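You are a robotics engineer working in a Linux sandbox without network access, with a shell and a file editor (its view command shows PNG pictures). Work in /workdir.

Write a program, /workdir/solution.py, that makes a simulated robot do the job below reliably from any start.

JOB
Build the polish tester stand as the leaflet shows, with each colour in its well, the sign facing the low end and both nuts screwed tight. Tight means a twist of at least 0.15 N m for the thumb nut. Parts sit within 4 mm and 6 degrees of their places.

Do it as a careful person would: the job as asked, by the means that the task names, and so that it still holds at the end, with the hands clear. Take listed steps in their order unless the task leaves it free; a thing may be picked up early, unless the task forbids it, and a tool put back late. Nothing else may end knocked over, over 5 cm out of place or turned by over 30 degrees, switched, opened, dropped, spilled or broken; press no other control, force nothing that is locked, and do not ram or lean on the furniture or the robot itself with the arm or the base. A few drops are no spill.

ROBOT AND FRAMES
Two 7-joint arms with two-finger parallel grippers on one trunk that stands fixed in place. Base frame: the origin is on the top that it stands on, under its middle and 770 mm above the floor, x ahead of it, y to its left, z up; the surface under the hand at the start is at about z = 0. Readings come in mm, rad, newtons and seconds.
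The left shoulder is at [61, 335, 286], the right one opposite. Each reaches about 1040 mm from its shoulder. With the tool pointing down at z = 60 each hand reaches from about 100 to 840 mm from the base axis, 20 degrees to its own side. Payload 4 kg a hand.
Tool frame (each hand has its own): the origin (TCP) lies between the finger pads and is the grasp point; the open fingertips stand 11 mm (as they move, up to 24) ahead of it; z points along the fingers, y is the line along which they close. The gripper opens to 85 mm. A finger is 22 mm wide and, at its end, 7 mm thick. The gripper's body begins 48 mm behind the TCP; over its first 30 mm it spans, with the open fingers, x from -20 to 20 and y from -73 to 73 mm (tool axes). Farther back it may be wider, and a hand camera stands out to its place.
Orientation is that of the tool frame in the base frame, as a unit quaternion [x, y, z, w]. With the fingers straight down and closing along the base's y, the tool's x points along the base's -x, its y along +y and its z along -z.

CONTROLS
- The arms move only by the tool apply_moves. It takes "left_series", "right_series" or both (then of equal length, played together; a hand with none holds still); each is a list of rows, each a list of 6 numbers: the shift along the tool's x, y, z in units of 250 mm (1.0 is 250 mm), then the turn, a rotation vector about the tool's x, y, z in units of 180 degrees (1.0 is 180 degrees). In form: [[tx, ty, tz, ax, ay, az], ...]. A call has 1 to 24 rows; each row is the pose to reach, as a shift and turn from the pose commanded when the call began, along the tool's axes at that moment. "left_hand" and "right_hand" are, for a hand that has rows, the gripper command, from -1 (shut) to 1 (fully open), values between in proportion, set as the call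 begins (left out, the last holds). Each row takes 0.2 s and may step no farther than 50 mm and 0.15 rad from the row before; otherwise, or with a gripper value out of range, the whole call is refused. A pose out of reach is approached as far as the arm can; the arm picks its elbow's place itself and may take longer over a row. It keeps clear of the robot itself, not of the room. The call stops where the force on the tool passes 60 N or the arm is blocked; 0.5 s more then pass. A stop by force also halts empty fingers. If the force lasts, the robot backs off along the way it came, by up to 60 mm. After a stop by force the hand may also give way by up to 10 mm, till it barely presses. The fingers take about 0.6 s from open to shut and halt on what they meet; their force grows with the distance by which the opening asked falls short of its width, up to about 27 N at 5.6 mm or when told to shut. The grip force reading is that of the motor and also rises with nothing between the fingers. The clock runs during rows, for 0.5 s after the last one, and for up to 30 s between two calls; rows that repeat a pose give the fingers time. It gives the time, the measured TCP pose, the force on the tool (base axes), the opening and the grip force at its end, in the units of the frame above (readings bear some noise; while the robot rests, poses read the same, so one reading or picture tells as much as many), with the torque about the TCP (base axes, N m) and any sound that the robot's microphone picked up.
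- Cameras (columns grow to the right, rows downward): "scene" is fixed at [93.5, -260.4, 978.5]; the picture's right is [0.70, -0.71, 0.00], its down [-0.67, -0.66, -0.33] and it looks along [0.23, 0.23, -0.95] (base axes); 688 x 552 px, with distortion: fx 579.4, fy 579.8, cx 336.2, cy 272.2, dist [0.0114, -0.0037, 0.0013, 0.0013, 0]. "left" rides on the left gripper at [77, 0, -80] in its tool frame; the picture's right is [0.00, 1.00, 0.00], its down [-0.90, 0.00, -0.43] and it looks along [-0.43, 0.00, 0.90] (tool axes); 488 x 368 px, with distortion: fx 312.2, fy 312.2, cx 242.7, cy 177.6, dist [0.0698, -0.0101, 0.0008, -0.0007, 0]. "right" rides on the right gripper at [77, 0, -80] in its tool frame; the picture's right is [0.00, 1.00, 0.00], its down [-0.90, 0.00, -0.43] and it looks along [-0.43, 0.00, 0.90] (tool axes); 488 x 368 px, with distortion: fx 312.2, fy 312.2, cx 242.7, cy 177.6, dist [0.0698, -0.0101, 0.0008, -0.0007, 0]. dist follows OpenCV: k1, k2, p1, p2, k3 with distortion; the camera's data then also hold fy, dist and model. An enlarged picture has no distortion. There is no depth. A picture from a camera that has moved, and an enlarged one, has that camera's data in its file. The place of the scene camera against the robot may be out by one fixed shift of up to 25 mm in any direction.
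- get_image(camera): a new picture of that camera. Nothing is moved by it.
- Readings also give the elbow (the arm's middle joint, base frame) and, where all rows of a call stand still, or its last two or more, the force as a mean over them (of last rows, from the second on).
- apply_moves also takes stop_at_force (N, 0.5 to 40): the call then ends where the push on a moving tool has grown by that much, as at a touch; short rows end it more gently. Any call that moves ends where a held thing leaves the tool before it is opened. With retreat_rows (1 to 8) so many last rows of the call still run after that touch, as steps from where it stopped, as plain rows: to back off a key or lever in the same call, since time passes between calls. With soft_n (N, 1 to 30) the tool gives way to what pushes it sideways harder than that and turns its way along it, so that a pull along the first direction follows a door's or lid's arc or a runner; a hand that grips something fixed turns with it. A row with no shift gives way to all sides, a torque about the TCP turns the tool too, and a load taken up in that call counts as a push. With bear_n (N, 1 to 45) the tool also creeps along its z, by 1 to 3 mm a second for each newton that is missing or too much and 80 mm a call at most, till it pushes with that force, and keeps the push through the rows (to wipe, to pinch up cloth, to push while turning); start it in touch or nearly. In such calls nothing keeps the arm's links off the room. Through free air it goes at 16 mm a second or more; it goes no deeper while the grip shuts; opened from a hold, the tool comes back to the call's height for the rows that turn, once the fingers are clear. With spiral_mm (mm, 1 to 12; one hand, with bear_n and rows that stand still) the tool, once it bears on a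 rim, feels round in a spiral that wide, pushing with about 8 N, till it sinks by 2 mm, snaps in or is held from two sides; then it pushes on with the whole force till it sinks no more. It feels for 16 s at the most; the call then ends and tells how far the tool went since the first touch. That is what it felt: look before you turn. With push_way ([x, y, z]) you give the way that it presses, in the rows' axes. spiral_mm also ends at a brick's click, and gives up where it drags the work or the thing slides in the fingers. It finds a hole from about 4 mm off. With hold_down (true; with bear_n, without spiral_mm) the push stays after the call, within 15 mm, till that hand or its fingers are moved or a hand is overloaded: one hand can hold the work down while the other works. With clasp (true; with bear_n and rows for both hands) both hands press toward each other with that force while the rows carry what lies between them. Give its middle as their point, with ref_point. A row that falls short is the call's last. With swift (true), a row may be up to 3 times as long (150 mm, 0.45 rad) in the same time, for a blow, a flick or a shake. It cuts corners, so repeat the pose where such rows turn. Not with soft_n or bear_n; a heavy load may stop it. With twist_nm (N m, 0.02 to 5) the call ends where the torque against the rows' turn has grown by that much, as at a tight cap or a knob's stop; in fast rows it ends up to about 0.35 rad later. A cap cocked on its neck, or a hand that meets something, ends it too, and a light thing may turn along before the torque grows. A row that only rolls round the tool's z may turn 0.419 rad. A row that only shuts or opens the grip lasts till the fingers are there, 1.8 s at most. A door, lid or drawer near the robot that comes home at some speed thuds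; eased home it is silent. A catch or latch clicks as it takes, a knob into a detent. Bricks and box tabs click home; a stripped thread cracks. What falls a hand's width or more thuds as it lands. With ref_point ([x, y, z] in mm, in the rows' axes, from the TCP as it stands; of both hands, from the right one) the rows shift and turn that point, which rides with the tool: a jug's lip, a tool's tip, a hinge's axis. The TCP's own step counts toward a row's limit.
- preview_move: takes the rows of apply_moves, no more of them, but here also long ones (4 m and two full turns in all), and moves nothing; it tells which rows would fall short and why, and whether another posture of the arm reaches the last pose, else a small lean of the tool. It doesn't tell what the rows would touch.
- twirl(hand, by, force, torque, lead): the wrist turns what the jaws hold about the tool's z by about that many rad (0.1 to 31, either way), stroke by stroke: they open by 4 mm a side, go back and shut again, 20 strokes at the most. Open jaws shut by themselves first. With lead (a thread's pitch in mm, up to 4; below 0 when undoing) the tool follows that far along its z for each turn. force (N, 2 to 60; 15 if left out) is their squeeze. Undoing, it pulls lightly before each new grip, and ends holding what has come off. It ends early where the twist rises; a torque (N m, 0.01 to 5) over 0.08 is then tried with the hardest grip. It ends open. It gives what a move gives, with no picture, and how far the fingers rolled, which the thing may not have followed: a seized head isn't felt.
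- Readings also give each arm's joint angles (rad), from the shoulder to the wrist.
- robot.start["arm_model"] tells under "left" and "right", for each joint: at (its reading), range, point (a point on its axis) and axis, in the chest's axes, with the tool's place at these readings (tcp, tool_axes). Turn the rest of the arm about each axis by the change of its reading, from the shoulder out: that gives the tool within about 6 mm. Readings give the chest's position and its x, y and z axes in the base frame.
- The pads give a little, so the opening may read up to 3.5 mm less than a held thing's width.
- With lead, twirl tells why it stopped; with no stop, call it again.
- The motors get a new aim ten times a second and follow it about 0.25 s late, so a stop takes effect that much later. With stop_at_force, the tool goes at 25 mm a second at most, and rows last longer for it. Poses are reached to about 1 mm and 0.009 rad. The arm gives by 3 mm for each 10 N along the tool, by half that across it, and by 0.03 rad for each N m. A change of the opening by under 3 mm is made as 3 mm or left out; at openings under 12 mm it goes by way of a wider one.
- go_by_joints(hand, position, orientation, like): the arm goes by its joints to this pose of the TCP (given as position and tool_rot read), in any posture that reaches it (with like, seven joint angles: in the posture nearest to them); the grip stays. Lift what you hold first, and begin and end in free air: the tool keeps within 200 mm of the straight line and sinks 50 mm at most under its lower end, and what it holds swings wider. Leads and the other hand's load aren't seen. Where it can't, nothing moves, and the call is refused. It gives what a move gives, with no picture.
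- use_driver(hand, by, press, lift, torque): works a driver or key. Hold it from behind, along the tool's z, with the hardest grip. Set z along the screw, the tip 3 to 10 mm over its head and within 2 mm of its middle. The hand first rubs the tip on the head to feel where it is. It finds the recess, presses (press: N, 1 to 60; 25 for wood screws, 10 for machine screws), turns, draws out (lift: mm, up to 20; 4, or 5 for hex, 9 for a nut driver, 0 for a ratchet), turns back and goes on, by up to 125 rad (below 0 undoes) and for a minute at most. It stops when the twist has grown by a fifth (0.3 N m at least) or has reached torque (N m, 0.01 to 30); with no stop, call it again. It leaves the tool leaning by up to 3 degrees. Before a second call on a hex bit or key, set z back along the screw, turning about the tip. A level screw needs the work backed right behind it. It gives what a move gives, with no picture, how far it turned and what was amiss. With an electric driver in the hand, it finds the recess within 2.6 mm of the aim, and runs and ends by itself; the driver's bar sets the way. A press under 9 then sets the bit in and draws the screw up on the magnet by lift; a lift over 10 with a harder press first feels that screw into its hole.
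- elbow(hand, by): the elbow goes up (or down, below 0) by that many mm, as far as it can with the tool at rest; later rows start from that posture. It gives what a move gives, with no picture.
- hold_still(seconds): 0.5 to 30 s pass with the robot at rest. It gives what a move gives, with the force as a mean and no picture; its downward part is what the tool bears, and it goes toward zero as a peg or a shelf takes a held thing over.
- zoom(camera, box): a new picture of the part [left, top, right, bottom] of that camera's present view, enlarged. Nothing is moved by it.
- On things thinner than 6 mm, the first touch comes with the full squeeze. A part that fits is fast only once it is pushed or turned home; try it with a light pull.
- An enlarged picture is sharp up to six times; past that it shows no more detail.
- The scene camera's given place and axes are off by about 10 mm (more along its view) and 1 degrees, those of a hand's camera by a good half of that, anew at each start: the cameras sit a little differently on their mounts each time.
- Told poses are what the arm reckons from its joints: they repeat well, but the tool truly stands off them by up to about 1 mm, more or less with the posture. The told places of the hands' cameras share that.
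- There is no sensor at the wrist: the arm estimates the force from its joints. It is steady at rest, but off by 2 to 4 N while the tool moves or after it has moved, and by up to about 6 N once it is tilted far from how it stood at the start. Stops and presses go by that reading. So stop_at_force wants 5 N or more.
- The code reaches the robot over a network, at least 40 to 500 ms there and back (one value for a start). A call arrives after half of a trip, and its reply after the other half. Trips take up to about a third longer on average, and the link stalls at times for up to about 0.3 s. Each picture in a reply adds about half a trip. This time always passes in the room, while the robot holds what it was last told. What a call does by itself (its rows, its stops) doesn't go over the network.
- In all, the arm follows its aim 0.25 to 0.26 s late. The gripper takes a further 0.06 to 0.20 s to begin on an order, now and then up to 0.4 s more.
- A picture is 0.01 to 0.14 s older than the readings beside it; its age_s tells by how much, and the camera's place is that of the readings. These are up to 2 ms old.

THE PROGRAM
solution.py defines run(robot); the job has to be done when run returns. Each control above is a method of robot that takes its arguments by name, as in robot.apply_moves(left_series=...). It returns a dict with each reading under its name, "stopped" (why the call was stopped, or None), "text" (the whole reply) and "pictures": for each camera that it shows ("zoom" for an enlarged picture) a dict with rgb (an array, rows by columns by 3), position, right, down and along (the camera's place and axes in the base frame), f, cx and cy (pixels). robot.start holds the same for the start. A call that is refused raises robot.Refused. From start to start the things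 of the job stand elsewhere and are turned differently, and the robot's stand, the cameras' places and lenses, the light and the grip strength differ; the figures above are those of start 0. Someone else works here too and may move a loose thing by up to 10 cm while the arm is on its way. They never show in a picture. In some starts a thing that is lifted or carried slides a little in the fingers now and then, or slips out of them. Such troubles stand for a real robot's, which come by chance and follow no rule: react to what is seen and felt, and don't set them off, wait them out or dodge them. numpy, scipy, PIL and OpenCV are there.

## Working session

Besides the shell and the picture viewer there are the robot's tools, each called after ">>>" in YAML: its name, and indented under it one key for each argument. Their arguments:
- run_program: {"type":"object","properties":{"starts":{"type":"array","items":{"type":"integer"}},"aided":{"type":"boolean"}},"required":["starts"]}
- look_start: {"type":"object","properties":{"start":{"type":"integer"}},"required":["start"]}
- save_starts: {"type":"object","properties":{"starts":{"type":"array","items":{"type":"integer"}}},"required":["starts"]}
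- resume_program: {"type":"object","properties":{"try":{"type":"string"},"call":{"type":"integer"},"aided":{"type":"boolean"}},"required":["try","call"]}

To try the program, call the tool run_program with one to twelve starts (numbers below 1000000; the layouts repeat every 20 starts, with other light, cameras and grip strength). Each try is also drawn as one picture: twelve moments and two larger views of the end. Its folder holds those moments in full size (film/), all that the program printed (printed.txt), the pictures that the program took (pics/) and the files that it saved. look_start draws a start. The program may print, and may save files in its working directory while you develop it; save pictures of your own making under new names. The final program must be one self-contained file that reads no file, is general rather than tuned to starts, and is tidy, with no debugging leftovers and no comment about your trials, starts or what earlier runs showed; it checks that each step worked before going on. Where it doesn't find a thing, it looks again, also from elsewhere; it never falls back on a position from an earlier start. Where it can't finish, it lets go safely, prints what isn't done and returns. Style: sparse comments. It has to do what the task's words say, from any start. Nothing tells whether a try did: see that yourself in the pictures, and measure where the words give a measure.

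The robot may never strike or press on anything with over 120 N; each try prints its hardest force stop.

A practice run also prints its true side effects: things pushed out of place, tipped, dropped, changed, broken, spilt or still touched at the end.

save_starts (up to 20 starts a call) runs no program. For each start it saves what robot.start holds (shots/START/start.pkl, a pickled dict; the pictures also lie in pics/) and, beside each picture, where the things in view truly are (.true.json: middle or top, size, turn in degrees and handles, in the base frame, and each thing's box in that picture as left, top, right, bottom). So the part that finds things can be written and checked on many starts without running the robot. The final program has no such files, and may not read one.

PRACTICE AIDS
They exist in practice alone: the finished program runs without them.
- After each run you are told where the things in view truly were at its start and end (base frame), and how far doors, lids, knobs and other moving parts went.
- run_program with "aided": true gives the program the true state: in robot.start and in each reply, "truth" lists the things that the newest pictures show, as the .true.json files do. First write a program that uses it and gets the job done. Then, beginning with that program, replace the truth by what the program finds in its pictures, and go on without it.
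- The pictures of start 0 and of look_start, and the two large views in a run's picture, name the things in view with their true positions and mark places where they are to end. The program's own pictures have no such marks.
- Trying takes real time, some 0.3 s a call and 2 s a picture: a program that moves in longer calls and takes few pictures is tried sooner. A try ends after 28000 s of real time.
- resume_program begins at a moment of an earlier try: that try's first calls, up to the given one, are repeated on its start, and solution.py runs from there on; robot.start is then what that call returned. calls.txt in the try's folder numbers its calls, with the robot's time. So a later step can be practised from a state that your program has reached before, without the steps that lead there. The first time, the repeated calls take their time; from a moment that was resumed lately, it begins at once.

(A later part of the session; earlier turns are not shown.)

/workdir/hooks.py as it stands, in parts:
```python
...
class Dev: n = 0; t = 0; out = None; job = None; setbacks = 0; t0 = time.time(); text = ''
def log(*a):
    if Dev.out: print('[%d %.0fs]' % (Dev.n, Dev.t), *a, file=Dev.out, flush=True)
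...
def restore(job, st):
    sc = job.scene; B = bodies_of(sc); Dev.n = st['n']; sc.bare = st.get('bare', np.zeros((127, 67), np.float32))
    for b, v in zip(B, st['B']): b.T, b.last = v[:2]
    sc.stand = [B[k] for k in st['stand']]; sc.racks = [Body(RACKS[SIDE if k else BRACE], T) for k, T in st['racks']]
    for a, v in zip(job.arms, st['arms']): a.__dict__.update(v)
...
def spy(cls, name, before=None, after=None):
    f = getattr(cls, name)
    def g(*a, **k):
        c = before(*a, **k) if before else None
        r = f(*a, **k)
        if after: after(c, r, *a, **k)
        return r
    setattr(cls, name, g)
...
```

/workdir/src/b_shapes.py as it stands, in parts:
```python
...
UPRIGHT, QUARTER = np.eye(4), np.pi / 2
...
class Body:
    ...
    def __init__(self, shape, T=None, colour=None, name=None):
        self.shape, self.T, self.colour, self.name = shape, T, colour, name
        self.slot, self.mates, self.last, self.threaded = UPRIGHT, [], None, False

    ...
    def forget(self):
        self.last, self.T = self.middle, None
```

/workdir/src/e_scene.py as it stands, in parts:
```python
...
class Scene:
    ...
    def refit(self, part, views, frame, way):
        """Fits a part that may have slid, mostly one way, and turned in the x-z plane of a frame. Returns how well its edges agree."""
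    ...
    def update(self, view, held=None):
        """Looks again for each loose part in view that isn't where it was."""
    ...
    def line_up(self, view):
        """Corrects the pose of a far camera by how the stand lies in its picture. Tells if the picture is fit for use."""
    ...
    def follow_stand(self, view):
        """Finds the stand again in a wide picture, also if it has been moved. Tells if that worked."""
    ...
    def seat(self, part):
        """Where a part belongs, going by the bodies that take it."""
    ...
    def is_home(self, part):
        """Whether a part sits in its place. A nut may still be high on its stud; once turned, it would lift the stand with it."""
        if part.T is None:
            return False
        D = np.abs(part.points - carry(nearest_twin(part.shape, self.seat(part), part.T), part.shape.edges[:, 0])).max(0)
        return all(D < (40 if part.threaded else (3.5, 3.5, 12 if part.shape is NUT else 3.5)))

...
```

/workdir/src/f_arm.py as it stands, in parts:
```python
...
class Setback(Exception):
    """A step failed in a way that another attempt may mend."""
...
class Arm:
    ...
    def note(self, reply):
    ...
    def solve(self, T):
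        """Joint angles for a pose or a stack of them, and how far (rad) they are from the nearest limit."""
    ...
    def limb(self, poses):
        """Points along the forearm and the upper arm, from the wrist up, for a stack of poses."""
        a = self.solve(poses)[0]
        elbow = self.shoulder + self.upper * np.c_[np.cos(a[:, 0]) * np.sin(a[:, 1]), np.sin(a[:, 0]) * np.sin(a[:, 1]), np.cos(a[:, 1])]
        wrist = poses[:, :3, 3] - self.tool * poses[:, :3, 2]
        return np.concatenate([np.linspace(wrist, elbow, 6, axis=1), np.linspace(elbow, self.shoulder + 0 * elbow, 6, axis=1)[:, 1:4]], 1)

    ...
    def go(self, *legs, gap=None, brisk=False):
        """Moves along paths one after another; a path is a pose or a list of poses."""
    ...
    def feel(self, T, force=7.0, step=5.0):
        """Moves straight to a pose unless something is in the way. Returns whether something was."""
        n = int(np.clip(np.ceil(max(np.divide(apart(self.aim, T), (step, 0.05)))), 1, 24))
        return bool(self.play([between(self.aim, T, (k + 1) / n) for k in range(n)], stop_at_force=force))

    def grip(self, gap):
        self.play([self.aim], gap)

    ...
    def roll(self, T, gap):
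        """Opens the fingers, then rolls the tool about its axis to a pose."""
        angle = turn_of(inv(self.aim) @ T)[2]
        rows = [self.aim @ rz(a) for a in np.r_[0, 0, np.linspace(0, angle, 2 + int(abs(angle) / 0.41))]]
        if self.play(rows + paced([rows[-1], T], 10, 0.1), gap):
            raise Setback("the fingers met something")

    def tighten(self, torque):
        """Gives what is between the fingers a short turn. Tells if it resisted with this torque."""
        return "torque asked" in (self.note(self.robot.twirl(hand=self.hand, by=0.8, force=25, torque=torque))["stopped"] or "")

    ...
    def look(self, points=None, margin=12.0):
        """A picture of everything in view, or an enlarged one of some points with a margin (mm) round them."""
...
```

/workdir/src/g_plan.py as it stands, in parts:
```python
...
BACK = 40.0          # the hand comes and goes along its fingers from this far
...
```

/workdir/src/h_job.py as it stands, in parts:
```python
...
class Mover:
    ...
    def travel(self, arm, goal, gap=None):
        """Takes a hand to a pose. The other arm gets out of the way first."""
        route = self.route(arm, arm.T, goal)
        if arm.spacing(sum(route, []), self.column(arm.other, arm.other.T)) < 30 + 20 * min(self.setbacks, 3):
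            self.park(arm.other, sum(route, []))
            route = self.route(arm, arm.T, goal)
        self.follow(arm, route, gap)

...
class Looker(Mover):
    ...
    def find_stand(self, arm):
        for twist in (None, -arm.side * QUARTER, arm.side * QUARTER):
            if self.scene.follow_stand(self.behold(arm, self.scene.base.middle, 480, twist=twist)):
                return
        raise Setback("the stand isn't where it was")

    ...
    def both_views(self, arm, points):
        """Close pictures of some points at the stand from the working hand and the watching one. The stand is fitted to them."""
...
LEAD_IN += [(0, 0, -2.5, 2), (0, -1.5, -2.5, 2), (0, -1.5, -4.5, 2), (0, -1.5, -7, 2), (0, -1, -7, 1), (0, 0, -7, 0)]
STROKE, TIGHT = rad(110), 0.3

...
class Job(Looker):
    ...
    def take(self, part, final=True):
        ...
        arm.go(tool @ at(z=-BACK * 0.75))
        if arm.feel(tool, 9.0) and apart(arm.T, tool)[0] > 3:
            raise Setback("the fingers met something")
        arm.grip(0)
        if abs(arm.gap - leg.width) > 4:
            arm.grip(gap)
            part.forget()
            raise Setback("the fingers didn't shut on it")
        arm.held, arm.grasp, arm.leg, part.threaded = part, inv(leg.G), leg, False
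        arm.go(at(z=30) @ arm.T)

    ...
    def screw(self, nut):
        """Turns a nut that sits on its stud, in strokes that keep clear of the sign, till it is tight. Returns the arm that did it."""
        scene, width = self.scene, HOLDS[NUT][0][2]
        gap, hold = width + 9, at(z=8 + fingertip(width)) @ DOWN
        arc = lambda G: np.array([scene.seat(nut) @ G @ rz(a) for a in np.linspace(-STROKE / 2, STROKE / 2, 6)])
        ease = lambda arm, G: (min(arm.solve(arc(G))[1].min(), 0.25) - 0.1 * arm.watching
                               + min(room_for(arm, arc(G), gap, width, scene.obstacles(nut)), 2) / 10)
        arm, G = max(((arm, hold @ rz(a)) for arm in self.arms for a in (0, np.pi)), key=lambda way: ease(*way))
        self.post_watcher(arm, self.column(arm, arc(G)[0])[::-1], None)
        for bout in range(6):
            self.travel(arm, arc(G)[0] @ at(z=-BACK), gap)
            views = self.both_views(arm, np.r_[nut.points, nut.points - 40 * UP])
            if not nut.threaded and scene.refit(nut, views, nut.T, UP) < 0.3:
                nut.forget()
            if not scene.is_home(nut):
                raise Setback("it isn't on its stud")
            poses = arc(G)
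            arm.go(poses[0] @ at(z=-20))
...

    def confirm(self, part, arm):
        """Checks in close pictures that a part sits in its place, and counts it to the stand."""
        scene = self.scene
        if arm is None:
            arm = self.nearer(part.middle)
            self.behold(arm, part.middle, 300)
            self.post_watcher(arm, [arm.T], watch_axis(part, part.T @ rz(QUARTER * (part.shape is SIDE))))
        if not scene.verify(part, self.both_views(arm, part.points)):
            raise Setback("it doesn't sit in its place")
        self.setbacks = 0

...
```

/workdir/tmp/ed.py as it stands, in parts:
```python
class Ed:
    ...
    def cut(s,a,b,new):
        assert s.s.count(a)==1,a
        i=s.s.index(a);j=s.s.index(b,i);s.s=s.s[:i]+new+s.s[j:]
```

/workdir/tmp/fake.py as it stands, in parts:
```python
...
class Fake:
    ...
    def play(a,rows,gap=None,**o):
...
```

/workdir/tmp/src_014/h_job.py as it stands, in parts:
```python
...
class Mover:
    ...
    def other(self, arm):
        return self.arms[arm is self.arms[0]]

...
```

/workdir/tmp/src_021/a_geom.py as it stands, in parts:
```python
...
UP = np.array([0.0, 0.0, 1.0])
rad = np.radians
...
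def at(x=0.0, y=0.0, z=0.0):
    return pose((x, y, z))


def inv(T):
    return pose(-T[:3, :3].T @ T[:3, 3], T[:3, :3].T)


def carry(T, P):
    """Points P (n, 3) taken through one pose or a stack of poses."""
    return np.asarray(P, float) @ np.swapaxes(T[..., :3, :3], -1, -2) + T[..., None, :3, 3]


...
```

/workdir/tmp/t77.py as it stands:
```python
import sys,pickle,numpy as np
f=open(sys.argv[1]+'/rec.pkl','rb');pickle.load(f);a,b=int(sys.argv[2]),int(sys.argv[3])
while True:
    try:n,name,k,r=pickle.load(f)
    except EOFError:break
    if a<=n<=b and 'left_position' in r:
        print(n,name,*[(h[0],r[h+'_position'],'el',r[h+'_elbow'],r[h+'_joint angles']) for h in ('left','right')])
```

```bash
cd /workdir && grep -n "threaded" src/*.py hooks.py tmp/fake.py; cat > tmp/e1.py <<'EOF'
exec(open('tmp/ed.py').read())
with Ed('src/b_shapes.py') as r:
    r("self.last, self.threaded = UPRIGHT, [], None, False","self.last, self.strokes = UPRIGHT, [], None, 0")
with Ed('src/e_scene.py') as r:
    r("part.threaded","part.strokes")
with Ed('src/h_job.py') as r:
    r("part.threaded = part, inv(leg.G), leg, False","part.strokes = part, inv(leg.G), leg, 0")
    r("STROKE, TIGHT = rad(110), 0.3","STROKE, RUN_DOWN = rad(110), 28     # the roll of one stroke, and more strokes than a nut needs to come down")
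    r.cut('''        for bout in range(6):''','''    def confirm(self''','''        for _ in range(6):
            self.travel(arm, arc(G)[0] @ at(z=-BACK), gap)
            views = self.both_views(arm, np.r_[nut.points, nut.points - 40 * UP])
            if not nut.strokes and scene.refit(nut, views, nut.T, UP) < 0.3:
                nut.forget()
            if not scene.is_home(nut):
                raise Setback("it isn't on its stud")
            if self.turn_nut(arm, nut, arc(G), width, gap):
                arm.go(arm.T @ at(z=-BACK))
                nut.T = scene.seat(nut)
                return arm
        raise Setback("it doesn't get tight")

    def turn_nut(self, arm, nut, arc, width, gap):
        """Gives a nut some strokes. It is tight if it bears a set torque, or if it is down and halts stroke after stroke."""
        arm.go(arc[0] @ at(z=-20))
        if arm.feel(arc[0], 9.0):
            raise Setback("the fingers met something")
        halts = 0
        for _ in range(7):
            arm.grip(0)
            if abs(arm.gap - width) > 4:
                arm.grip(gap)
                nut.forget()
                raise Setback("the fingers didn't shut on it")
            nut.strokes += 1
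            if arm.play(list(arc[1:]), twist_nm=0.28):
                halts += nut.strokes > RUN_DOWN
                arm.roll(arc[1], gap)
                if arm.tighten(0.2 if halts else 0.3) or halts > 3:
                    return True
            arm.roll(arc[0], gap)
        return False

''')
EOF
python3 tmp/e1.py; python3 tmp/t71.py | grep -E "^02" | cut -c1-420
```

```text
src/b_shapes.py:190:        self.slot, self.mates, self.last, self.threaded = UPRIGHT, [], None, False
src/e_scene.py:326:        return all(D < (40 if part.threaded else (3.5, 3.5, 12 if part.shape is NUT else 3.5)))
src/h_job.py:368:        arm.held, arm.grasp, arm.leg, part.threaded = part, inv(leg.G), leg, False
src/h_job.py:489:            if not nut.threaded and scene.refit(nut, views, nut.T, UP) < 0.3:
src/h_job.py:503:                nut.threaded = True
020_start103 [-0.0] [-0.0] (18:-0.08>-0.06) (19:-0.07>-0.27) (20:-0.11>0.17) STOP20(-0.09>0.00 r1.87) TW0.349! [-0.2]
020_start103 STOP0(-0.20>-0.03 r0.52) TW0.803 [-0.3] [-0.0] (18:-0.04>0.17) (19:-0.12>0.02) STOP19(-0.09>-0.17 r0.87) TW0.803 [-0.1] STOP19(0.01>-0.10 r1.08) TW0.803 STOP19(-0.18>-0.14 r0.21) TW0.803 STOP19(-0.21>-0.32 r0.20) TW0.803 STOP19(-0.01>-0.28 r0.26) TW0.803 STOP19(-0.04>-0.25 r1.83) TW0.803 STOP19(0.04>-0.23 r1.24) TW0.803 (20:0.11>0.32) [-0.6] STOP20(0.03>-0.12 r0.34) TW0.017! [-0.3]
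020_start104 [-0.0] [0.0] (18:0.01>-0.06) (19:-0.04>-0.05) STOP19(-0.01>-0.35 r1.76) TW0.035! [0.1]
020_start104 [0.1] [-0.4] (18:-0.05>0.05) (19:-0.01>-0.05) STOP19(-0.03>-0.18 r1.77) TW0.017! [-0.1]
020_start105 [-0.1] [0.1] (18:-0.07>-0.08) (19:-0.05>-0.01) STOP19(-0.02>-0.15 r1.86) TW0.803 STOP19(0.05>-0.34 r0.39) TW0.017! [-0.1]
020_start105 [0.0] [-0.2] (18:0.08>-0.01) (19:0.02>-0.01) STOP19(-0.05>-0.13 r1.79) TW0.803 (20:0.17>0.11) [-1.1] [0.5] [3.7] [2.5] [0.7] [-0.8] [-0.9] [2.4] [0.1]
020_start113 (1:-0.20>-0.27) STOP3(-0.30>-0.16 r1.21) TW0.803 [-0.2] STOP9(-0.35>-0.22 r1.40) TW0.803 [-0.0] STOP17(-0.08>-0.32 r1.48) TW0.436! [-0.1]
020_start113 (4:0.28>0.36) (5:0.28>0.40) (6:0.30>0.37) [-0.5] (9:0.28>0.34) STOP12(0.12>0.29 r0.68) TW0.803 (13:0.16>0.26) [-0.0] (14:0.23>0.30) (15:0.16>0.33) (16:0.12>0.27) (18:0.30>0.32) STOP18(0.22>0.10 r1.86) TW0.017! [-0.1]
021_start115 STOP5(-0.11>-0.05 r1.21) TW0.803 [0.0] [-0.0] STOP14(-0.16>0.08 r0.39) TW0.803 (18:0.07>0.12) STOP18(-0.04>-0.03 r0.11) TW0.175! [-0.1]
021_start115 (1:0.26>0.28) STOP3(0.12>0.16 r1.08) TW0.803 [-0.2] (7:0.33>0.28) [-0.0] (18:0.21>0.09) (19:0.24>0.30) STOP19(0.19>0.05 r0.10) TW0.035! [0.3]
021_start117 [0.3] [-0.0] (18:0.04>-0.11) (19:0.00>-0.04) (20:0.03>-0.04) STOP20(0.06>-0.13 r0.61) TW0.175! [-0.1]
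021_start117 [0.1] [0.1] (18:-0.01>0.02) (19:0.04>0.04) (20:0.02>0.23) STOP20(-0.08>-0.20 r0.39) TW0.017! [0.8]
021_start118 [0.1] [0.0] (18:0.05>0.01) (19:0.10>0.16) (20:0.09>0.05) STOP20(0.03>-0.10 r0.45) TW0.035! [-0.5]
021_start118 [0.4] [-0.4] (18:0.03>0.08) (19:0.05>0.14) STOP19(0.06>-0.10 r1.86) TW0.017! [0.6]
022_start120 [-0.7] [-0.1] (18:-0.15>-0.09) (19:-0.07>-0.18) (20:-0.03>-0.03) (21:-0.09>-0.03) [0.3] STOP21(-0.06>-0.05 r0.19) TW0.803 STOP21(-0.10>-0.15 r0.12) TW0.803 STOP21(-0.08>-0.25 r0.99) TW0.803 STOP21(-0.12>-0.27 r0.07) TW0.803 STOP21(-0.07>-0.21 r1.57) TW0.803 STOP21(-0.11>-0.28 r0.08) TW0.803 (22:-0.04>-0.07) [-0.1] STOP22(-0.11>-0.14 r0.26) TW0.803 STOP22(-0.10>-0.16 r0.24) TW0.803 (23:-0.02>0.17) STOP23(
022_start120 [-0.3] [0.0] (18:-0.08>-0.12) (19:-0.13>-0.04) (20:-0.12>-0.15) STOP20(-0.08>-0.19 r0.69) TW0.803 [-0.4] STOP20(-0.10>-0.18 r0.15) TW0.803 STOP20(-0.17>-0.28 r0.12) TW0.803 STOP20(-0.13>-0.16 r0.11) TW0.803 STOP20(-0.04>-0.28 r0.74) TW0.803 STOP20(-0.17>-0.07 r0.14) TW0.803 STOP20(-0.05>-0.17 r0.79) TW0.803 STOP20(-0.05>-0.23 r0.82) TW0.803 [-0.5] STOP20(0.00>-0.11 r0.24) TW0.349! [0.3]
022_start125 [-0.0] [-0.0] (18:-0.05>-0.13) (19:0.02>-0.02) (20:-0.03>0.09) STOP20(-0.18>0.00 r0.64) TW0.803 [-0.1] (21:0.23>-0.12) STOP21(-0.20>-0.06 r0.67) TW0.803 STOP21(-0.21>-0.19 r0.40) TW0.803 (22:0.03>-0.04) STOP22(-0.12>-0.05 r0.81) TW0.803 STOP22(-0.12>-0.12 r0.66) TW0.803 STOP22(-0.16>-0.25 r0.54) TW0.803 [0.1] STOP22(-0.03>-0.21 r0.63) TW0.175! [-0.1]
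022_start125 STOP2(-0.23>-0.03 r0.86) TW0.803 [-0.2] [0.0] (18:0.08>-0.04) (19:-0.13>-0.01) STOP19(-0.13>-0.19 r0.76) TW0.803 [0.1] (20:0.11>-0.03) STOP20(-0.13>-0.06 r1.00) TW0.803 STOP20(-0.12>-0.24 r0.17) TW0.803 (21:0.02>0.02) STOP21(-0.11>-0.15 r0.13) TW0.803 (22:-0.08>0.02) STOP22(-0.10>-0.18 r0.15) TW0.803 [-0.0] (23:0.04>0.00) STOP23(-0.18>-0.18 r0.36) TW0.803 STOP23(-0.12>-0.27 r0.35) TW0.803 STOP23(-0.15>-0
022_start129 [-0.4] [0.2] STOP16(-0.14>-0.04 r0.72) TW0.803 (18:0.06>-0.07) (19:-0.01>0.12) STOP19(-0.10>-0.16 r0.24) TW0.017! [1.1]
022_start129 [-0.2] STOP7(-0.12>0.04 r1.02) TW0.803 [-0.0] STOP16(-0.12>0.00 r0.46) TW0.803 (18:0.09>0.25) STOP18(0.00>-0.30 r0.54) TW0.035! [0.2]
022_start131 [-0.1] STOP10(-0.13>0.11 r0.33) TW0.803 [-0.2] (18:-0.01>0.20) (19:0.14>0.06) STOP19(0.10>0.10 r0.65) TW0.035! [-0.5]
022_start131 [0.1] [0.3] STOP14(-0.10>0.19 r1.92) TW0.803 (17:0.15>0.31) (18:0.22>0.12) STOP18(0.04>0.08 r0.72) TW0.803 STOP18(0.13>-0.09 r0.34) TW0.017! [1.0]
022_start134 [-0.0] [-0.6] (18:0.00>0.00) (19:-0.02>-0.06) (20:-0.06>-0.04) STOP20(-0.05>-0.12 r0.77) TW0.803 [0.5] STOP20(-0.11>-0.05 r0.06) TW0.803 STOP20(0.01>-0.06 r0.23) TW0.803 STOP20(-0.06>-0.11 r0.16) TW0.803 STOP20(0.01>-0.09 r1.55) TW0.803 STOP20(-0.11>-0.22 r0.11) TW0.803 STOP20(-0.12>-0.12 r0.05) TW0.803 STOP20(-0.05>-0.13 r0.33) TW0.803 [-0.1] (21:0.09>0.06) STOP21(-0.04>-0.15 r0.14) TW0.349! [-0.9]
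022_start134 (5:0.16>0.33) (6:0.16>0.31) (7:0.17>0.34) [-0.3] (13:0.24>0.29) STOP13(-0.07>0.09 r1.88) TW0.803 [-0.2] STOP16(0.03>0.13 r0.62) TW0.803 STOP17(0.19>0.20 r1.85) TW0.803 (18:0.24>0.22) [-0.7] STOP18(0.09>0.21 r0.91) TW0.803 STOP18(0.15>0.09 r1.35) TW0.803 STOP18(0.12>0.03 r0.35) TW0.803 STOP18(0.07>0.08 r0.13) TW0.803 STOP18(0.09>0.07 r0.30) TW0.803 STOP18(0.09>0.08 r0.33) TW0.803 STOP18(0.12>0.07 r1.04) T
022_start136 (7:-0.03>-0.29) [0.4] STOP11(-0.45>-0.04 r0.27) TW0.803 [0.1] (18:-0.15>-0.12) STOP18(-0.24>-0.03 r1.91) TW0.349! [0.3]
022_start136 [0.1] [0.1] [0.0] [0.0] [-0.5] [0.2] (18:-0.11>-0.18) (19:-0.14>-0.09) (20:-0.18>-0.14) (21:-0.23>-0.16) (22:-0.27>-0.27) (23:-0.05>0.03) STOP23(-0.30>-0.27 r0.04) TW0.035! [-0.8]
022_start139 [-0.2] [0.1] (18:0.05>-0.20) (19:-0.03>-0.10) STOP19(-0.09>-0.35 r1.90) TW0.035! [-0.1]
022_start139 [0.0] (8:0.38>0.34) (12:0.09>0.30) [-0.1] (17:0.11>0.31) (18:0.19>0.04) STOP18(-0.12>0.01 r0.61) TW0.803 (19:0.33>0.22) STOP19(0.12>-0.18 r0.40) TW0.0! [-0.2]
```

```bash
cd /workdir && sed -i 's/STROKE, RUN_DOWN = rad(110), 28 /STROKE, RUN_DOWN = rad(110), 24 /' src/h_job.py && cat > tmp/e1.py <<'EOF'
exec(open('tmp/ed.py').read())
with Ed('hooks.py') as r:
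    r("restore(j, Dev.state); j.survey = lambda: None\n","""restore(j, Dev.state); j.survey = lambda: None
    if Dev.state and 'left_position' in robot.robot.start:
        for a in j.arms: a.note(robot.robot.start)
""")
    r("spy(Looker, 'inspect',","spy(Mover, 'sidestep', lambda j, a: a.T, lambda c, r, j, a: log('sidestep', a.hand, a.T[:3, 3] - c[:3, 3]))\nspy(Looker, 'inspect',")
EOF
python3 tmp/e1.py; (OMP_NUM_THREADS=1 python3 tmp/fake.py 0 1 2 3 4 5 6 7 8 9 > tmp/f0.txt 2>&1 & OMP_NUM_THREADS=1 python3 tmp/fake.py 10 11 12 13 14 15 16 17 18 19 > tmp/f1.txt 2>&1; wait); cat tmp/f0.txt tmp/f1.txt | cut -c1-200 | tail -60; python3 build.py dev steps=5 setbacks=8 minutes=20 resume=runs/022_start128:3; grep -n "" runs/022_start128/calls.txt | sed -n '108,116p' | cut -c1-150
```

```text
0 t=637 cpu=25 parks=28 z134 | z127 | blue:l w18 0/0* 1.4s | blue:l w18 30/60 0.0s | nut:l w25 45/45* 1.8s | nut:l w25 45/45* 1.2s {'nut hit': -6}
1 t=561 cpu=16 parks=20 z134 | z127 | nut:l w25 15/15* 0.8s | nut:r w25 15/15* 0.8s {'nut hit': -3}
2 t=481 cpu=11 parks=19 z134 | z141 {}
3 t=543 cpu=17 parks=12 z134 | z127 | oran:l w31 0/0* 1.4s | oran:l w18 45/45 0.2s | nut:r w25 15/15* 0.9s | nut:r w25 15/15* 0.9s {'nut hit': -3}
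4 t=577 cpu=17 parks=12 z134 | z127 | oran:l w18 15/15* 1.5s | oran:r w18 45/45 0.0s | nut:r w25 15/15* 0.8s | nut:r w25 15/15* 0.7s {'nut hit': -3}
5 t=532 cpu=13 parks=11 z134 | z127 | oran:r w18 21/30 0.1s | gree:l w18 0/0* 1.2s | gree:r w18 45/45 0.1s {}
6 t=618 cpu=19 parks=26 z134 | z127 | sign:r w80 8/8* 0.6s | sign:l w80 38/60 0.0s | nut:l w25 15/15* 0.9s | nut:r w25 15/15* 0.9s {'sign hit': -4, 'nut hit': -3}
7 t=501 cpu=11 parks=13 z134 | z127 {}
8 t=538 cpu=13 parks=27 z134 | z127 {}
9 t=570 cpu=18 parks=24 z134 | z127 | nut:l w25 15/15* 0.9s | nut:l w25 30/30* 0.9s {'side hit': -16, 'nut hit': -5}
10 t=493 cpu=11 parks=15 z134 | z127 {}
11 t=573 cpu=17 parks=22 z134 | z127 | nut:r w25 15/15* 1.0s | nut:r w25 15/15* 1.0s {'side hit': -35, 'nut hit': -3}
12 t=478 cpu=10 parks=14 z134 | z127 {}
13 t=541 cpu=18 parks=14 z134 | z127 | nut:r w25 45/45* 1.5s | nut:r w25 45/45* 1.2s {'nut hit': -6}
14 t=543 cpu=14 parks=14 z134 | z127 | nut:l w25 15/15* 0.6s | nut:r w25 15/15* 0.8s {'nut hit': -3}
15 t=572 cpu=18 parks=24 z134 | z127 | nut:l w25 15/15* 1.3s | nut:r w25 15/15* 1.0s {'nut hit': -3}
16 t=489 cpu=10 parks=10 z134 | z127 | red :l w18 11/60 0.2s {}
17 t=613 cpu=18 parks=18 z134 | z141 | oran:l w18 0/0* 1.1s | oran:l w18 45/45 0.1s | nut:l w25 45/45* 1.2s | nut:l w25 30/60* 0.6s {'nut hit': -6}
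18 t=576 cpu=17 parks=13 z134 | z127 | gree:r w18 15/75* 0.9s | nut:r w25 15/15* 0.7s | nut:r w25 15/15* 0.6s {'side hit': -8, 'nut hit': -3}
19 t=585 cpu=27 parks=17 z134 | z127 | purp:r w31 0/0* 3.8s | purp:r w18 45/45* 2.5s | nut:r w25 15/15* 0.8s {'nut hit': -3}
resume at call 104
108:108 209.4 s apply_moves
109:109 212.9 s go_by_joints
110:110 218.5 s apply_moves
111:111 219.3 s apply_moves
112:112 220.1 s apply_moves
113:113 221.6 s apply_moves
114:114 222.4 s apply_moves
115:115 223.9 s apply_moves
116:116 224.7 s apply_moves
```

>>> resume_program:
  try: "022_start128"
  call: 112

```text
start 128: the program ran to its end; ended at 375 s after 71 calls; force stops 0; side effects: none; picture: runs/023_start128/film.png
truly, at the start (base frame, mm): tester stand base middle [281.0, 72.0, 14.0], turned -93.0 degrees; stepped side middle [355.0, -280.0, 93.0], turned -90.0 degrees; well tray middle [177.0, 286.0, 16.0], turned 75.0 degrees; stepped side middle [355.0, -335.0, 93.0], turned -90.0 degrees; well tray middle [278.0, 300.0, 16.0], turned -90.0 degrees; notched brace middle [348.0, 300.0, 26.0], turned -90.0 degrees; header sign middle [442.0, 252.0, 36.0], turned -78.0 degrees; red polish tester middle [375.0, -150.0, 44.0], turned -90.0 degrees; orange polish tester middle [202.0, -214.0, 44.0], turned -96.0 degrees; yellow polish tester middle [438.0, -201.0, 44.0], turned -110.0 degrees; green polish tester middle [338.0, -214.0, 44.0], turned -62.0 degrees; blue polish tester middle [187.0, -160.0, 44.0], turned 33.0 degrees; purple polish tester middle [269.0, -176.0, 44.0], turned -113.0 degrees; thumb nut middle [205.0, -270.0, 18.0], turned 147.0 degrees; thumb nut middle [207.0, -348.0, 18.0], turned -27.0 degrees; leaflet middle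 [615.0, 70.0, 133.0], turned -82.0 degrees
truly, at the end (base frame, mm): tester stand base middle [281.0, 72.0, 14.0], turned -93.0 degrees; stepped side middle [284.0, 146.0, 99.0], turned -93.0 degrees; well tray middle [237.0, 75.0, 56.0], turned 87.0 degrees; stepped side middle [276.0, -2.0, 99.0], turned -93.0 degrees; well tray middle [289.0, 73.0, 90.0], turned -93.0 degrees; notched brace middle [306.0, 71.0, 64.0], turned 87.0 degrees; header sign middle [442.0, 252.0, 36.0], turned -78.0 degrees; red polish tester middle [375.0, -150.0, 44.0], turned -90.0 degrees; orange polish tester middle [202.0, -214.0, 44.0], turned -96.0 degrees; yellow polish tester middle [438.0, -201.0, 44.0], turned -110.0 degrees; green polish tester middle [338.0, -214.0, 44.0], turned -62.0 degrees; blue polish tester middle [187.0, -160.0, 44.0], turned 33.0 degrees; purple polish tester middle [269.0, -176.0, 44.0], turned -113.0 degrees; thumb nut middle [205.0, -270.0, 18.0], turned 147.0 degrees; thumb nut middle [207.0, -348.0, 18.0], turned -27.0 degrees; stand parts board middle [314.0, 300.0, 10.0], turned -90.0 degrees
tray: the right arm stopped: it fell short
dev stop steps
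```

```bash
cd /workdir; grep -vE "line_up|grip|stand 0" runs/023_start128/log.txt | cut -c1-210 | head -70; v=1 OMP_NUM_THREADS=1 python3 tmp/fake.py 11 | head -20 | cut -c1-220
```

```text
[104 0s] ===== tray
[104 0s] plan tray right w44 (0.0 0.0 26.5 | 180.0 -0.0 0.0) tilts [2. 0.] True
[106 228s] park right [ 286.3 -202.   282.8] ()
[108 237s] go_by_joints 
[108 237s] park left [294.1 484.2 486.2] ()
[110 240s] plan tray right w44 (0.0 0.0 23.5 | 180.0 -0.0 0.0) tilts [1. 0.] True
[112 250s] go_by_joints 
[112 250s] park left [-11.  160.2 384.4] [ 1.  -0.1 -0. ]
[113 257s] apply_moves right hand out of reach, approached as far as the arm can: row 17 (row 17: the arm would meet the other arm; short by 18.0 mm and 0.0 rad)
[114 258s] SETBACK <run_path>.Setback: the right arm stopped: it fell short
[116 260s] sidestep left [-0.6 28.4 28.4]
[117 261s] sidestep right [39.7 -1.   0. ]
[117 261s] plan tray right w44 (0.0 0.0 23.5 | 180.0 -0.0 0.0) tilts [1. 0.] True
[119 266s] elbow 
[121 268s] plan tray right w44 (0.0 0.0 23.5 | 180.0 -0.0 0.0) tilts [0. 0.] True
[122 270s] park left [ -9.9 159.6 383. ] [ 1.  -0.1 -0. ]
[124 280s] go_by_joints 
[124 280s] park left [325.2 477.5 432.7] ()
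[126 284s] study 0.96 (0.4 -0.9 0.9 | -0.2 -0.0 0.1) [177.8 286.4  16.5] 1.00
[128 288s] feel False to go 0.9 F [-1.1 -2.8 -0.5]  q3 0.15
[131 292s] park left [325.8 476.9 431.3] ()
[134 299s] park left [488.2 289.7 287.5] [ 1.  -0.1  0. ]
[137 301s] load 0.79 (-0.7 -1.0 -0.9 | -0.4 0.3 -0.0)
[137 301s]    part vs seat (-1.0 -0.5 69.6 | -0.3 0.4 -0.1)
[138 303s] feel False to go 0.4 F [ 0.4 -1.7 -1.1] (0.3 -0.0 38.3 | 0.2 -0.1 -0.1) q3 0.24
[139 308s] feel True to go 3.5 F [-0.1  0.3  1.6] (0.3 -0.4 0.4 | 0.2 0.0 -0.1) q3 0.20
[140 308s] stand None (-0.1 -0.5 0.1 | -0.1 0.0 -0.1) s[ 0.1 -0.1] s[-0. -0.]
[141 308s] load 0.83 (-0.7 -1.1 -0.8 | -0.3 0.2 -0.1)
[141 308s]    part vs seat (0.2 0.3 0.6 | 0.1 0.1 -0.2)
[145 312s] refit tray 0.89 (-0.5 -0.2 0.6 | -0.2 -0.0 -0.2) ['0.97', '0.92'] ['0.88', '0.87']
[145 312s] checkpoint 4
[145 312s] ===== tray
[145 312s] plan tray right w44 (0.0 0.0 23.5 | 180.0 -0.0 0.0) tilts [1. 0.] True
[146 315s] park left [272.4 423.  319.6] ()
[148 318s] plan tray right w44 (0.0 0.0 23.5 | 180.0 -0.0 0.0) tilts [1. 0.] True
[150 327s] go_by_joints 
[150 327s] park left [ -9.9 160.6 384. ] [ 1.  -0.1  0. ]
[152 330s] study 0.97 (0.2 -0.1 0.7 | -0.3 -0.2 -0.1) [278.6 300.3  16.7] 1.00
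[154 334s] feel False to go 0.1 F [-0.9  0.9  1.5]  q3 0.15
[158 340s] stand None (-0.2 -0.3 -0.8 | -0.1 -0.0 -0.1) s[-0.  0.] s[ 0. -0.] t[ 0. -0.]
[158 340s] stand None (-0.0 0.0 -0.0 | 0.0 0.0 -0.0) s[-0.  0.] s[ 0. -0.] t[ 0. -0.]
[160 343s] forget orange tester
[160 343s] forget green tester
[160 343s] forget nut
[160 343s] locate orange tester (array([ 356.1, -284. ,   34.3]), '0.30')
[160 343s] locate green tester (array([ 366. , -253.5,   22.7]), '0.01')
[160 343s] locate nut None
[161 350s] park right [ 286.2 -202.9  282.5] ()
[163 358s] go_by_joints 
[163 358s] park left [588.5 307.1 477. ] [ 1. -0.  0.]
[167 365s] load 0.81 (-0.3 -1.0 -0.5 | -0.2 0.0 0.0)
[167 365s]    part vs seat (-1.3 0.0 49.6 | -0.4 0.1 0.4)
[168 368s] feel False to go 0.7 F [ 0.8 -0.1  0.4] (-0.0 0.5 18.5 | -0.0 -0.1 0.0) q3 0.10
[169 370s] feel False to go 3.4 F [-1.4  0.3  4.6] (1.3 -0.3 0.2 | -0.0 -0.3 0.2) q3 0.10
[171 370s] load 0.81 (-0.4 -1.0 -0.6 | -0.1 -0.0 0.0)
[171 370s]    part vs seat (0.6 0.5 -0.0 | 0.2 -0.1 0.2)
[175 374s] refit tray 0.81 (-0.6 -0.3 0.1 | -0.2 0.0 0.3) ['0.94', '0.79'] ['0.87', '0.96']
[175 374s] checkpoint 5
[175 374s] END real 229 s
side right False ['behold', 'travel', 'follow'] [ 430. -618.  244.] [ 0.  0. -1.] r-35 s0.44 [-0.7  0.4 -0.   1.5  0.   1.2  2.5] [['CLUTTER']]
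side right False ['behold', 'travel', 'follow'] [ 426. -592.  255.] [ 0. -0. -1.] r-9 s0.43 [-0.6  0.4 -0.   1.6  0.   1.2  2.5] [['CLUTTER']]
nut right True ['sim', 'advance', 'put_down'] [472. -56.  21.] [-0.1 -0.2 -1. ] r-3 s0.81 [ 0.6  0.9  0.   1.4 -0.1  1.1 -0.3] ['base', 'tray', 'tray', 'sign', 'red tester', 'orange tester', 'yellow tester', 'green teste
nut right True ['sim', 'advance', 'put_down'] [245. 220.  29.] [-0.3  0.  -1. ] r-3 s0.83 [1.1 1.  0.  1.2 0.3 1.1 1. ] ['board']
11 t=573 cpu=19 parks=22 z134 | z127 | nut:r w25 15/15* 1.1s | nut:r w25 15/15* 1.1s {'side hit': -35, 'nut hit': -3}
```

```bash
cd /workdir && cat tmp/rp.py | head -20; python3 tmp/t77.py runs/023_start128 113 114; python3 tmp/t77.py runs/023_start128 155 160; awk -F'[][ ]' '$2>=154 && $2<=161' runs/023_start128/log.txt | cut -c1-200; python3 tmp/rp.py runs/023_start128 158 160
```

```text
# rp.py DIR a b : pictures between calls with truth of a name
import sys,pickle,cv2,numpy as np
def items(f):
    f=open(f,'rb')
    while True:
        try:yield pickle.load(f)
        except EOFError:return
it=items(sys.argv[1]+'/rec.pkl');next(it);W=[int(a) for a in sys.argv[2:]];ims=[]
for n,name,k,r in it:
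    if n in W and name=='zoom':
        im=cv2.imdecode(r['pictures']['zoom']['rgb'],1)[...,::-1].copy();cv2.putText(im,str(n),(5,18),0,.6,(0,0,255),2);ims.append(cv2.resize(im,(488,368)))
while len(ims)%3:ims.append(ims[0]*0)
cv2.imwrite('/workdir/tmp/a.png',np.vstack([np.hstack(ims[k:k+3]) for k in range(0,len(ims),3)]))
113 apply_moves ('l', [-11.1, 160.3, 384.5], 'el', [88.0, 385.9, 702.1], [1.943, -0.148, -0.044, 1.766, 0.017, 1.742, 1.689]) ('r', [189.1, 285.7, 85.8], 'el', [312.2, -5.9, 377.1], [0.937, 1.367, -1.491, 1.025, 1.347, 1.602, -0.648])
114 apply_moves ('l', [-11.0, 160.2, 384.5], 'el', [88.0, 385.9, 702.1], [1.943, -0.147, -0.044, 1.768, 0.017, 1.742, 1.689]) ('r', [215.3, 285.6, 151.2], 'el', [308.1, -14.0, 411.1], [0.934, 1.283, -1.524, 0.909, 1.304, 1.702, -0.548])
155 apply_moves ('l', [-10.6, 159.7, 383.7], 'el', [84.9, 384.9, 702.1], [1.909, -0.143, -0.065, 1.766, 0.012, 1.742, 1.695]) ('r', [278.7, 300.3, 32.9], 'el', [210.0, 19.0, 467.0], [1.178, 1.129, -0.148, 0.859, 0.136, 1.159, 0.272])
156 apply_moves ('l', [-10.6, 159.7, 383.7], 'el', [84.9, 384.9, 702.1], [1.909, -0.143, -0.065, 1.766, 0.012, 1.742, 1.695]) ('r', [278.2, 300.4, 62.7], 'el', [208.0, 13.1, 480.0], [1.18, 1.094, -0.152, 0.836, 0.134, 1.218, 0.274])
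157 apply_moves ('l', [-10.6, 159.7, 383.8], 'el', [84.9, 384.9, 702.1], [1.909, -0.143, -0.065, 1.766, 0.012, 1.742, 1.695]) ('r', [289.7, 71.2, 239.6], 'el', [167.9, -193.0, 669.1], [0.935, 0.431, -0.168, 1.538, 0.077, 1.182, 0.401])
159 apply_moves ('l', [-10.6, 159.7, 383.7], 'el', [84.9, 384.9, 702.1], [1.909, -0.143, -0.065, 1.766, 0.012, 1.742, 1.695]) ('r', [297.4, 110.8, 408.0], 'el', [162.0, -169.0, 660.9], [1.033, 0.471, -0.079, 0.92, 0.035, 1.747, -0.049])
[154 334s] feel False to go 0.1 F [-0.9  0.9  1.5]  q3 0.15
[155 335s] grip 0 -> 43.9
[158 340s] stand None (-0.2 -0.3 -0.8 | -0.1 -0.0 -0.1) s[-0.  0.] s[ 0. -0.] t[ 0. -0.]
[158 340s] stand None (-0.0 0.0 -0.0 | 0.0 0.0 -0.0) s[-0.  0.] s[ 0. -0.] t[ 0. -0.]
[160 343s] stand 0.75 (0.7 -0.9 -0.0 | 0.0 -0.0 0.4) s[ 0. -0.] s[ 0.  -0.1] t[ 0. -0.]
[160 343s] forget orange tester
[160 343s] forget green tester
[160 343s] forget nut
[160 343s] locate orange tester (array([ 356.1, -284. ,   34.3]), '0.30')
[160 343s] locate green tester (array([ 366. , -253.5,   22.7]), '0.01')
[160 343s] locate nut None
[161 350s] park right [ 286.2 -202.9  282.5] ()
```

View /workdir/tmp/a.png

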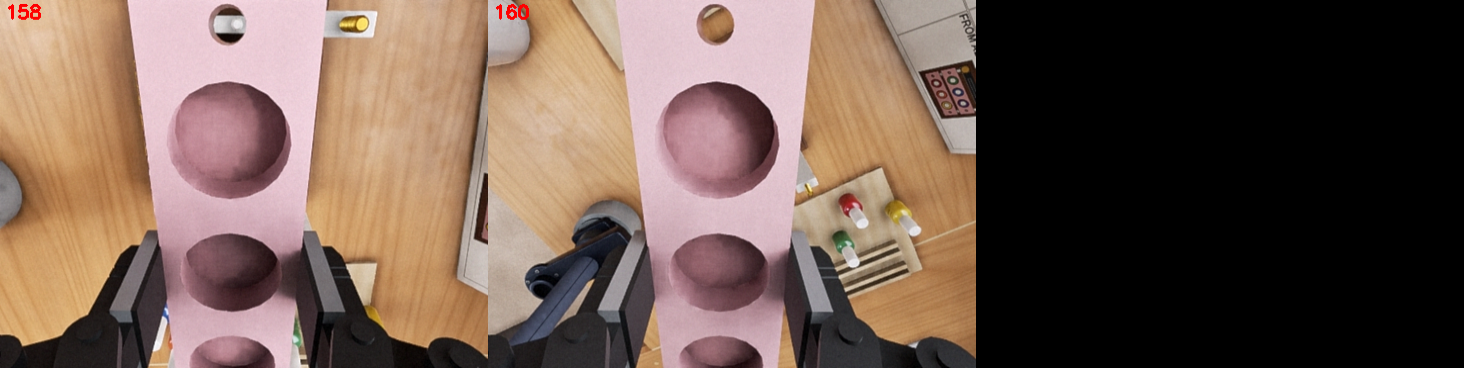

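```bash
cd /workdir && cat > tmp/e1.py <<'EOF'
exec(open('tmp/ed.py').read())
with Ed('src/f_arm.py') as r:
    r('''        P = np.concatenate([carry(poses, B[:, :3]), self.limb(poses)], 1)
        return P.reshape(-1, 3), np.tile(np.r_[B[:, 3], np.full(9, 55)], len(poses))
''','''        a = self.solve(poses)[0][:, 0]
        hubs = self.shoulder + np.c_[-np.sin(a), np.cos(a), 0 * a][:, None] * [[40], [-40]]
        P = np.concatenate([carry(poses, B[:, :3]), self.limb(poses), hubs], 1)
        return P.reshape(-1, 3), np.tile(np.r_[B[:, 3], np.full(9, 55), 20, 20], len(poses))
''')
with Ed('src/h_job.py') as r:
    r('''        if not scene.follow_stand(view):
            self.find_stand(arm)
        scene.update(view, part)
''','''        in_place = scene.follow_stand(view)
        scene.update(view, part)
        if not in_place and not (arm.other.watching and scene.line_up(arm.other.look(scene.base.points, 35.0))):
            self.find_stand(arm.other)
''')
EOF
python3 tmp/e1.py; grep -c "stand None" runs/022*/log.txt; for s in 120 125 129 131 134 136 139; do grep -A1 "stand None" runs/022_start$s/log.txt | awk -v s=$s '{print s, $0}' | cut -c1-90 | head -12; done; (OMP_NUM_THREADS=1 python3 tmp/fake.py 0 1 2 3 4 5 6 7 8 9 > tmp/f0.txt 2>&1 & OMP_NUM_THREADS=1 python3 tmp/fake.py 10 11 12 13 14 15 16 17 18 19 > tmp/f1.txt 2>&1; wait); cat tmp/f0.txt tmp/f1.txt | cut -c1-200 | tail -60
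```

```text
runs/022_start120/log.txt:0
runs/022_start125/log.txt:0
runs/022_start128/log.txt:0
runs/022_start129/log.txt:0
runs/022_start131/log.txt:0
runs/022_start134/log.txt:0
runs/022_start136/log.txt:0
runs/022_start139/log.txt:0
0 t=641 cpu=28 parks=32 z134 | z127 | blue:l w18 0/0* 1.2s | blue:l w18 30/60 0.0s | nut:l w25 45/45* 2.1s | nut:l w25 45/45* 1.3s {'nut hit': -6}
1 t=561 cpu=16 parks=20 z134 | z127 | nut:l w25 15/15* 0.9s | nut:r w25 15/15* 0.6s {'nut hit': -3}
2 t=513 cpu=14 parks=29 z134 | z141 {}
3 t=543 cpu=18 parks=12 z134 | z127 | oran:l w31 0/0* 1.5s | oran:l w18 45/45 0.1s | nut:r w25 15/15* 1.0s | nut:r w25 15/15* 0.8s {'nut hit': -3}
4 t=579 cpu=16 parks=13 z134 | z127 | oran:l w18 15/15* 1.5s | oran:r w18 45/45 0.0s | nut:r w25 15/15* 0.8s | nut:r w25 15/15* 0.6s {'nut hit': -3}
5 t=532 cpu=13 parks=11 z134 | z127 | oran:r w18 21/30 0.1s | gree:l w18 0/0* 1.4s | gree:r w18 45/45 0.1s {}
6 t=603 cpu=21 parks=27 z134 | z127 | sign:r w80 8/8* 0.5s | sign:l w80 38/60 0.0s | nut:l w25 15/15* 0.9s | nut:r w25 15/15* 0.8s {'sign hit': -4, 'nut hit': -3}
7 t=484 cpu=10 parks=14 z134 | z127 {}
8 t=534 cpu=16 parks=31 z134 | z127 {}
9 t=625 cpu=22 parks=32 z134 | z127 | nut:l w25 15/15* 0.8s | nut:l w25 30/30* 0.9s {'side hit': -16, 'nut hit': -5}
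10 t=490 cpu=13 parks=21 z134 | z127 {}
11 t=585 cpu=19 parks=28 z134 | z127 | nut:r w25 15/15* 1.1s | nut:r w25 15/15* 1.0s {'side hit': -35, 'nut hit': -3}
12 t=480 cpu=10 parks=15 z134 | z127 {}
13 t=541 cpu=17 parks=14 z134 | z127 | nut:r w25 45/45* 1.5s | nut:r w25 45/45* 1.2s {'nut hit': -6}
14 t=555 cpu=16 parks=19 z134 | z127 | nut:l w25 15/15* 0.7s | nut:r w25 15/15* 0.8s {'nut hit': -3}
15 t=579 cpu=20 parks=29 z134 | z127 | nut:l w25 15/15* 1.3s | nut:r w25 15/15* 1.1s {'nut hit': -3}
16 t=490 cpu=11 parks=11 z134 | z127 | red :l w18 11/60 0.2s {}
17 t=627 cpu=23 parks=25 z134 | z141 | oran:l w18 0/0* 1.7s | oran:l w18 45/45 0.1s | nut:l w25 45/45* 1.1s | nut:l w25 30/60* 0.6s {'nut hit': -6}
18 t=576 cpu=16 parks=13 z134 | z127 | gree:r w18 15/75* 0.6s | nut:r w25 15/15* 0.9s | nut:r w25 15/15* 0.7s {'side hit': -8, 'nut hit': -3}
19 t=601 cpu=32 parks=27 z134 | z127 | purp:r w31 0/0* 3.7s | purp:r w18 45/45* 2.4s | nut:r w25 15/15* 0.8s {'nut hit': -3}
```

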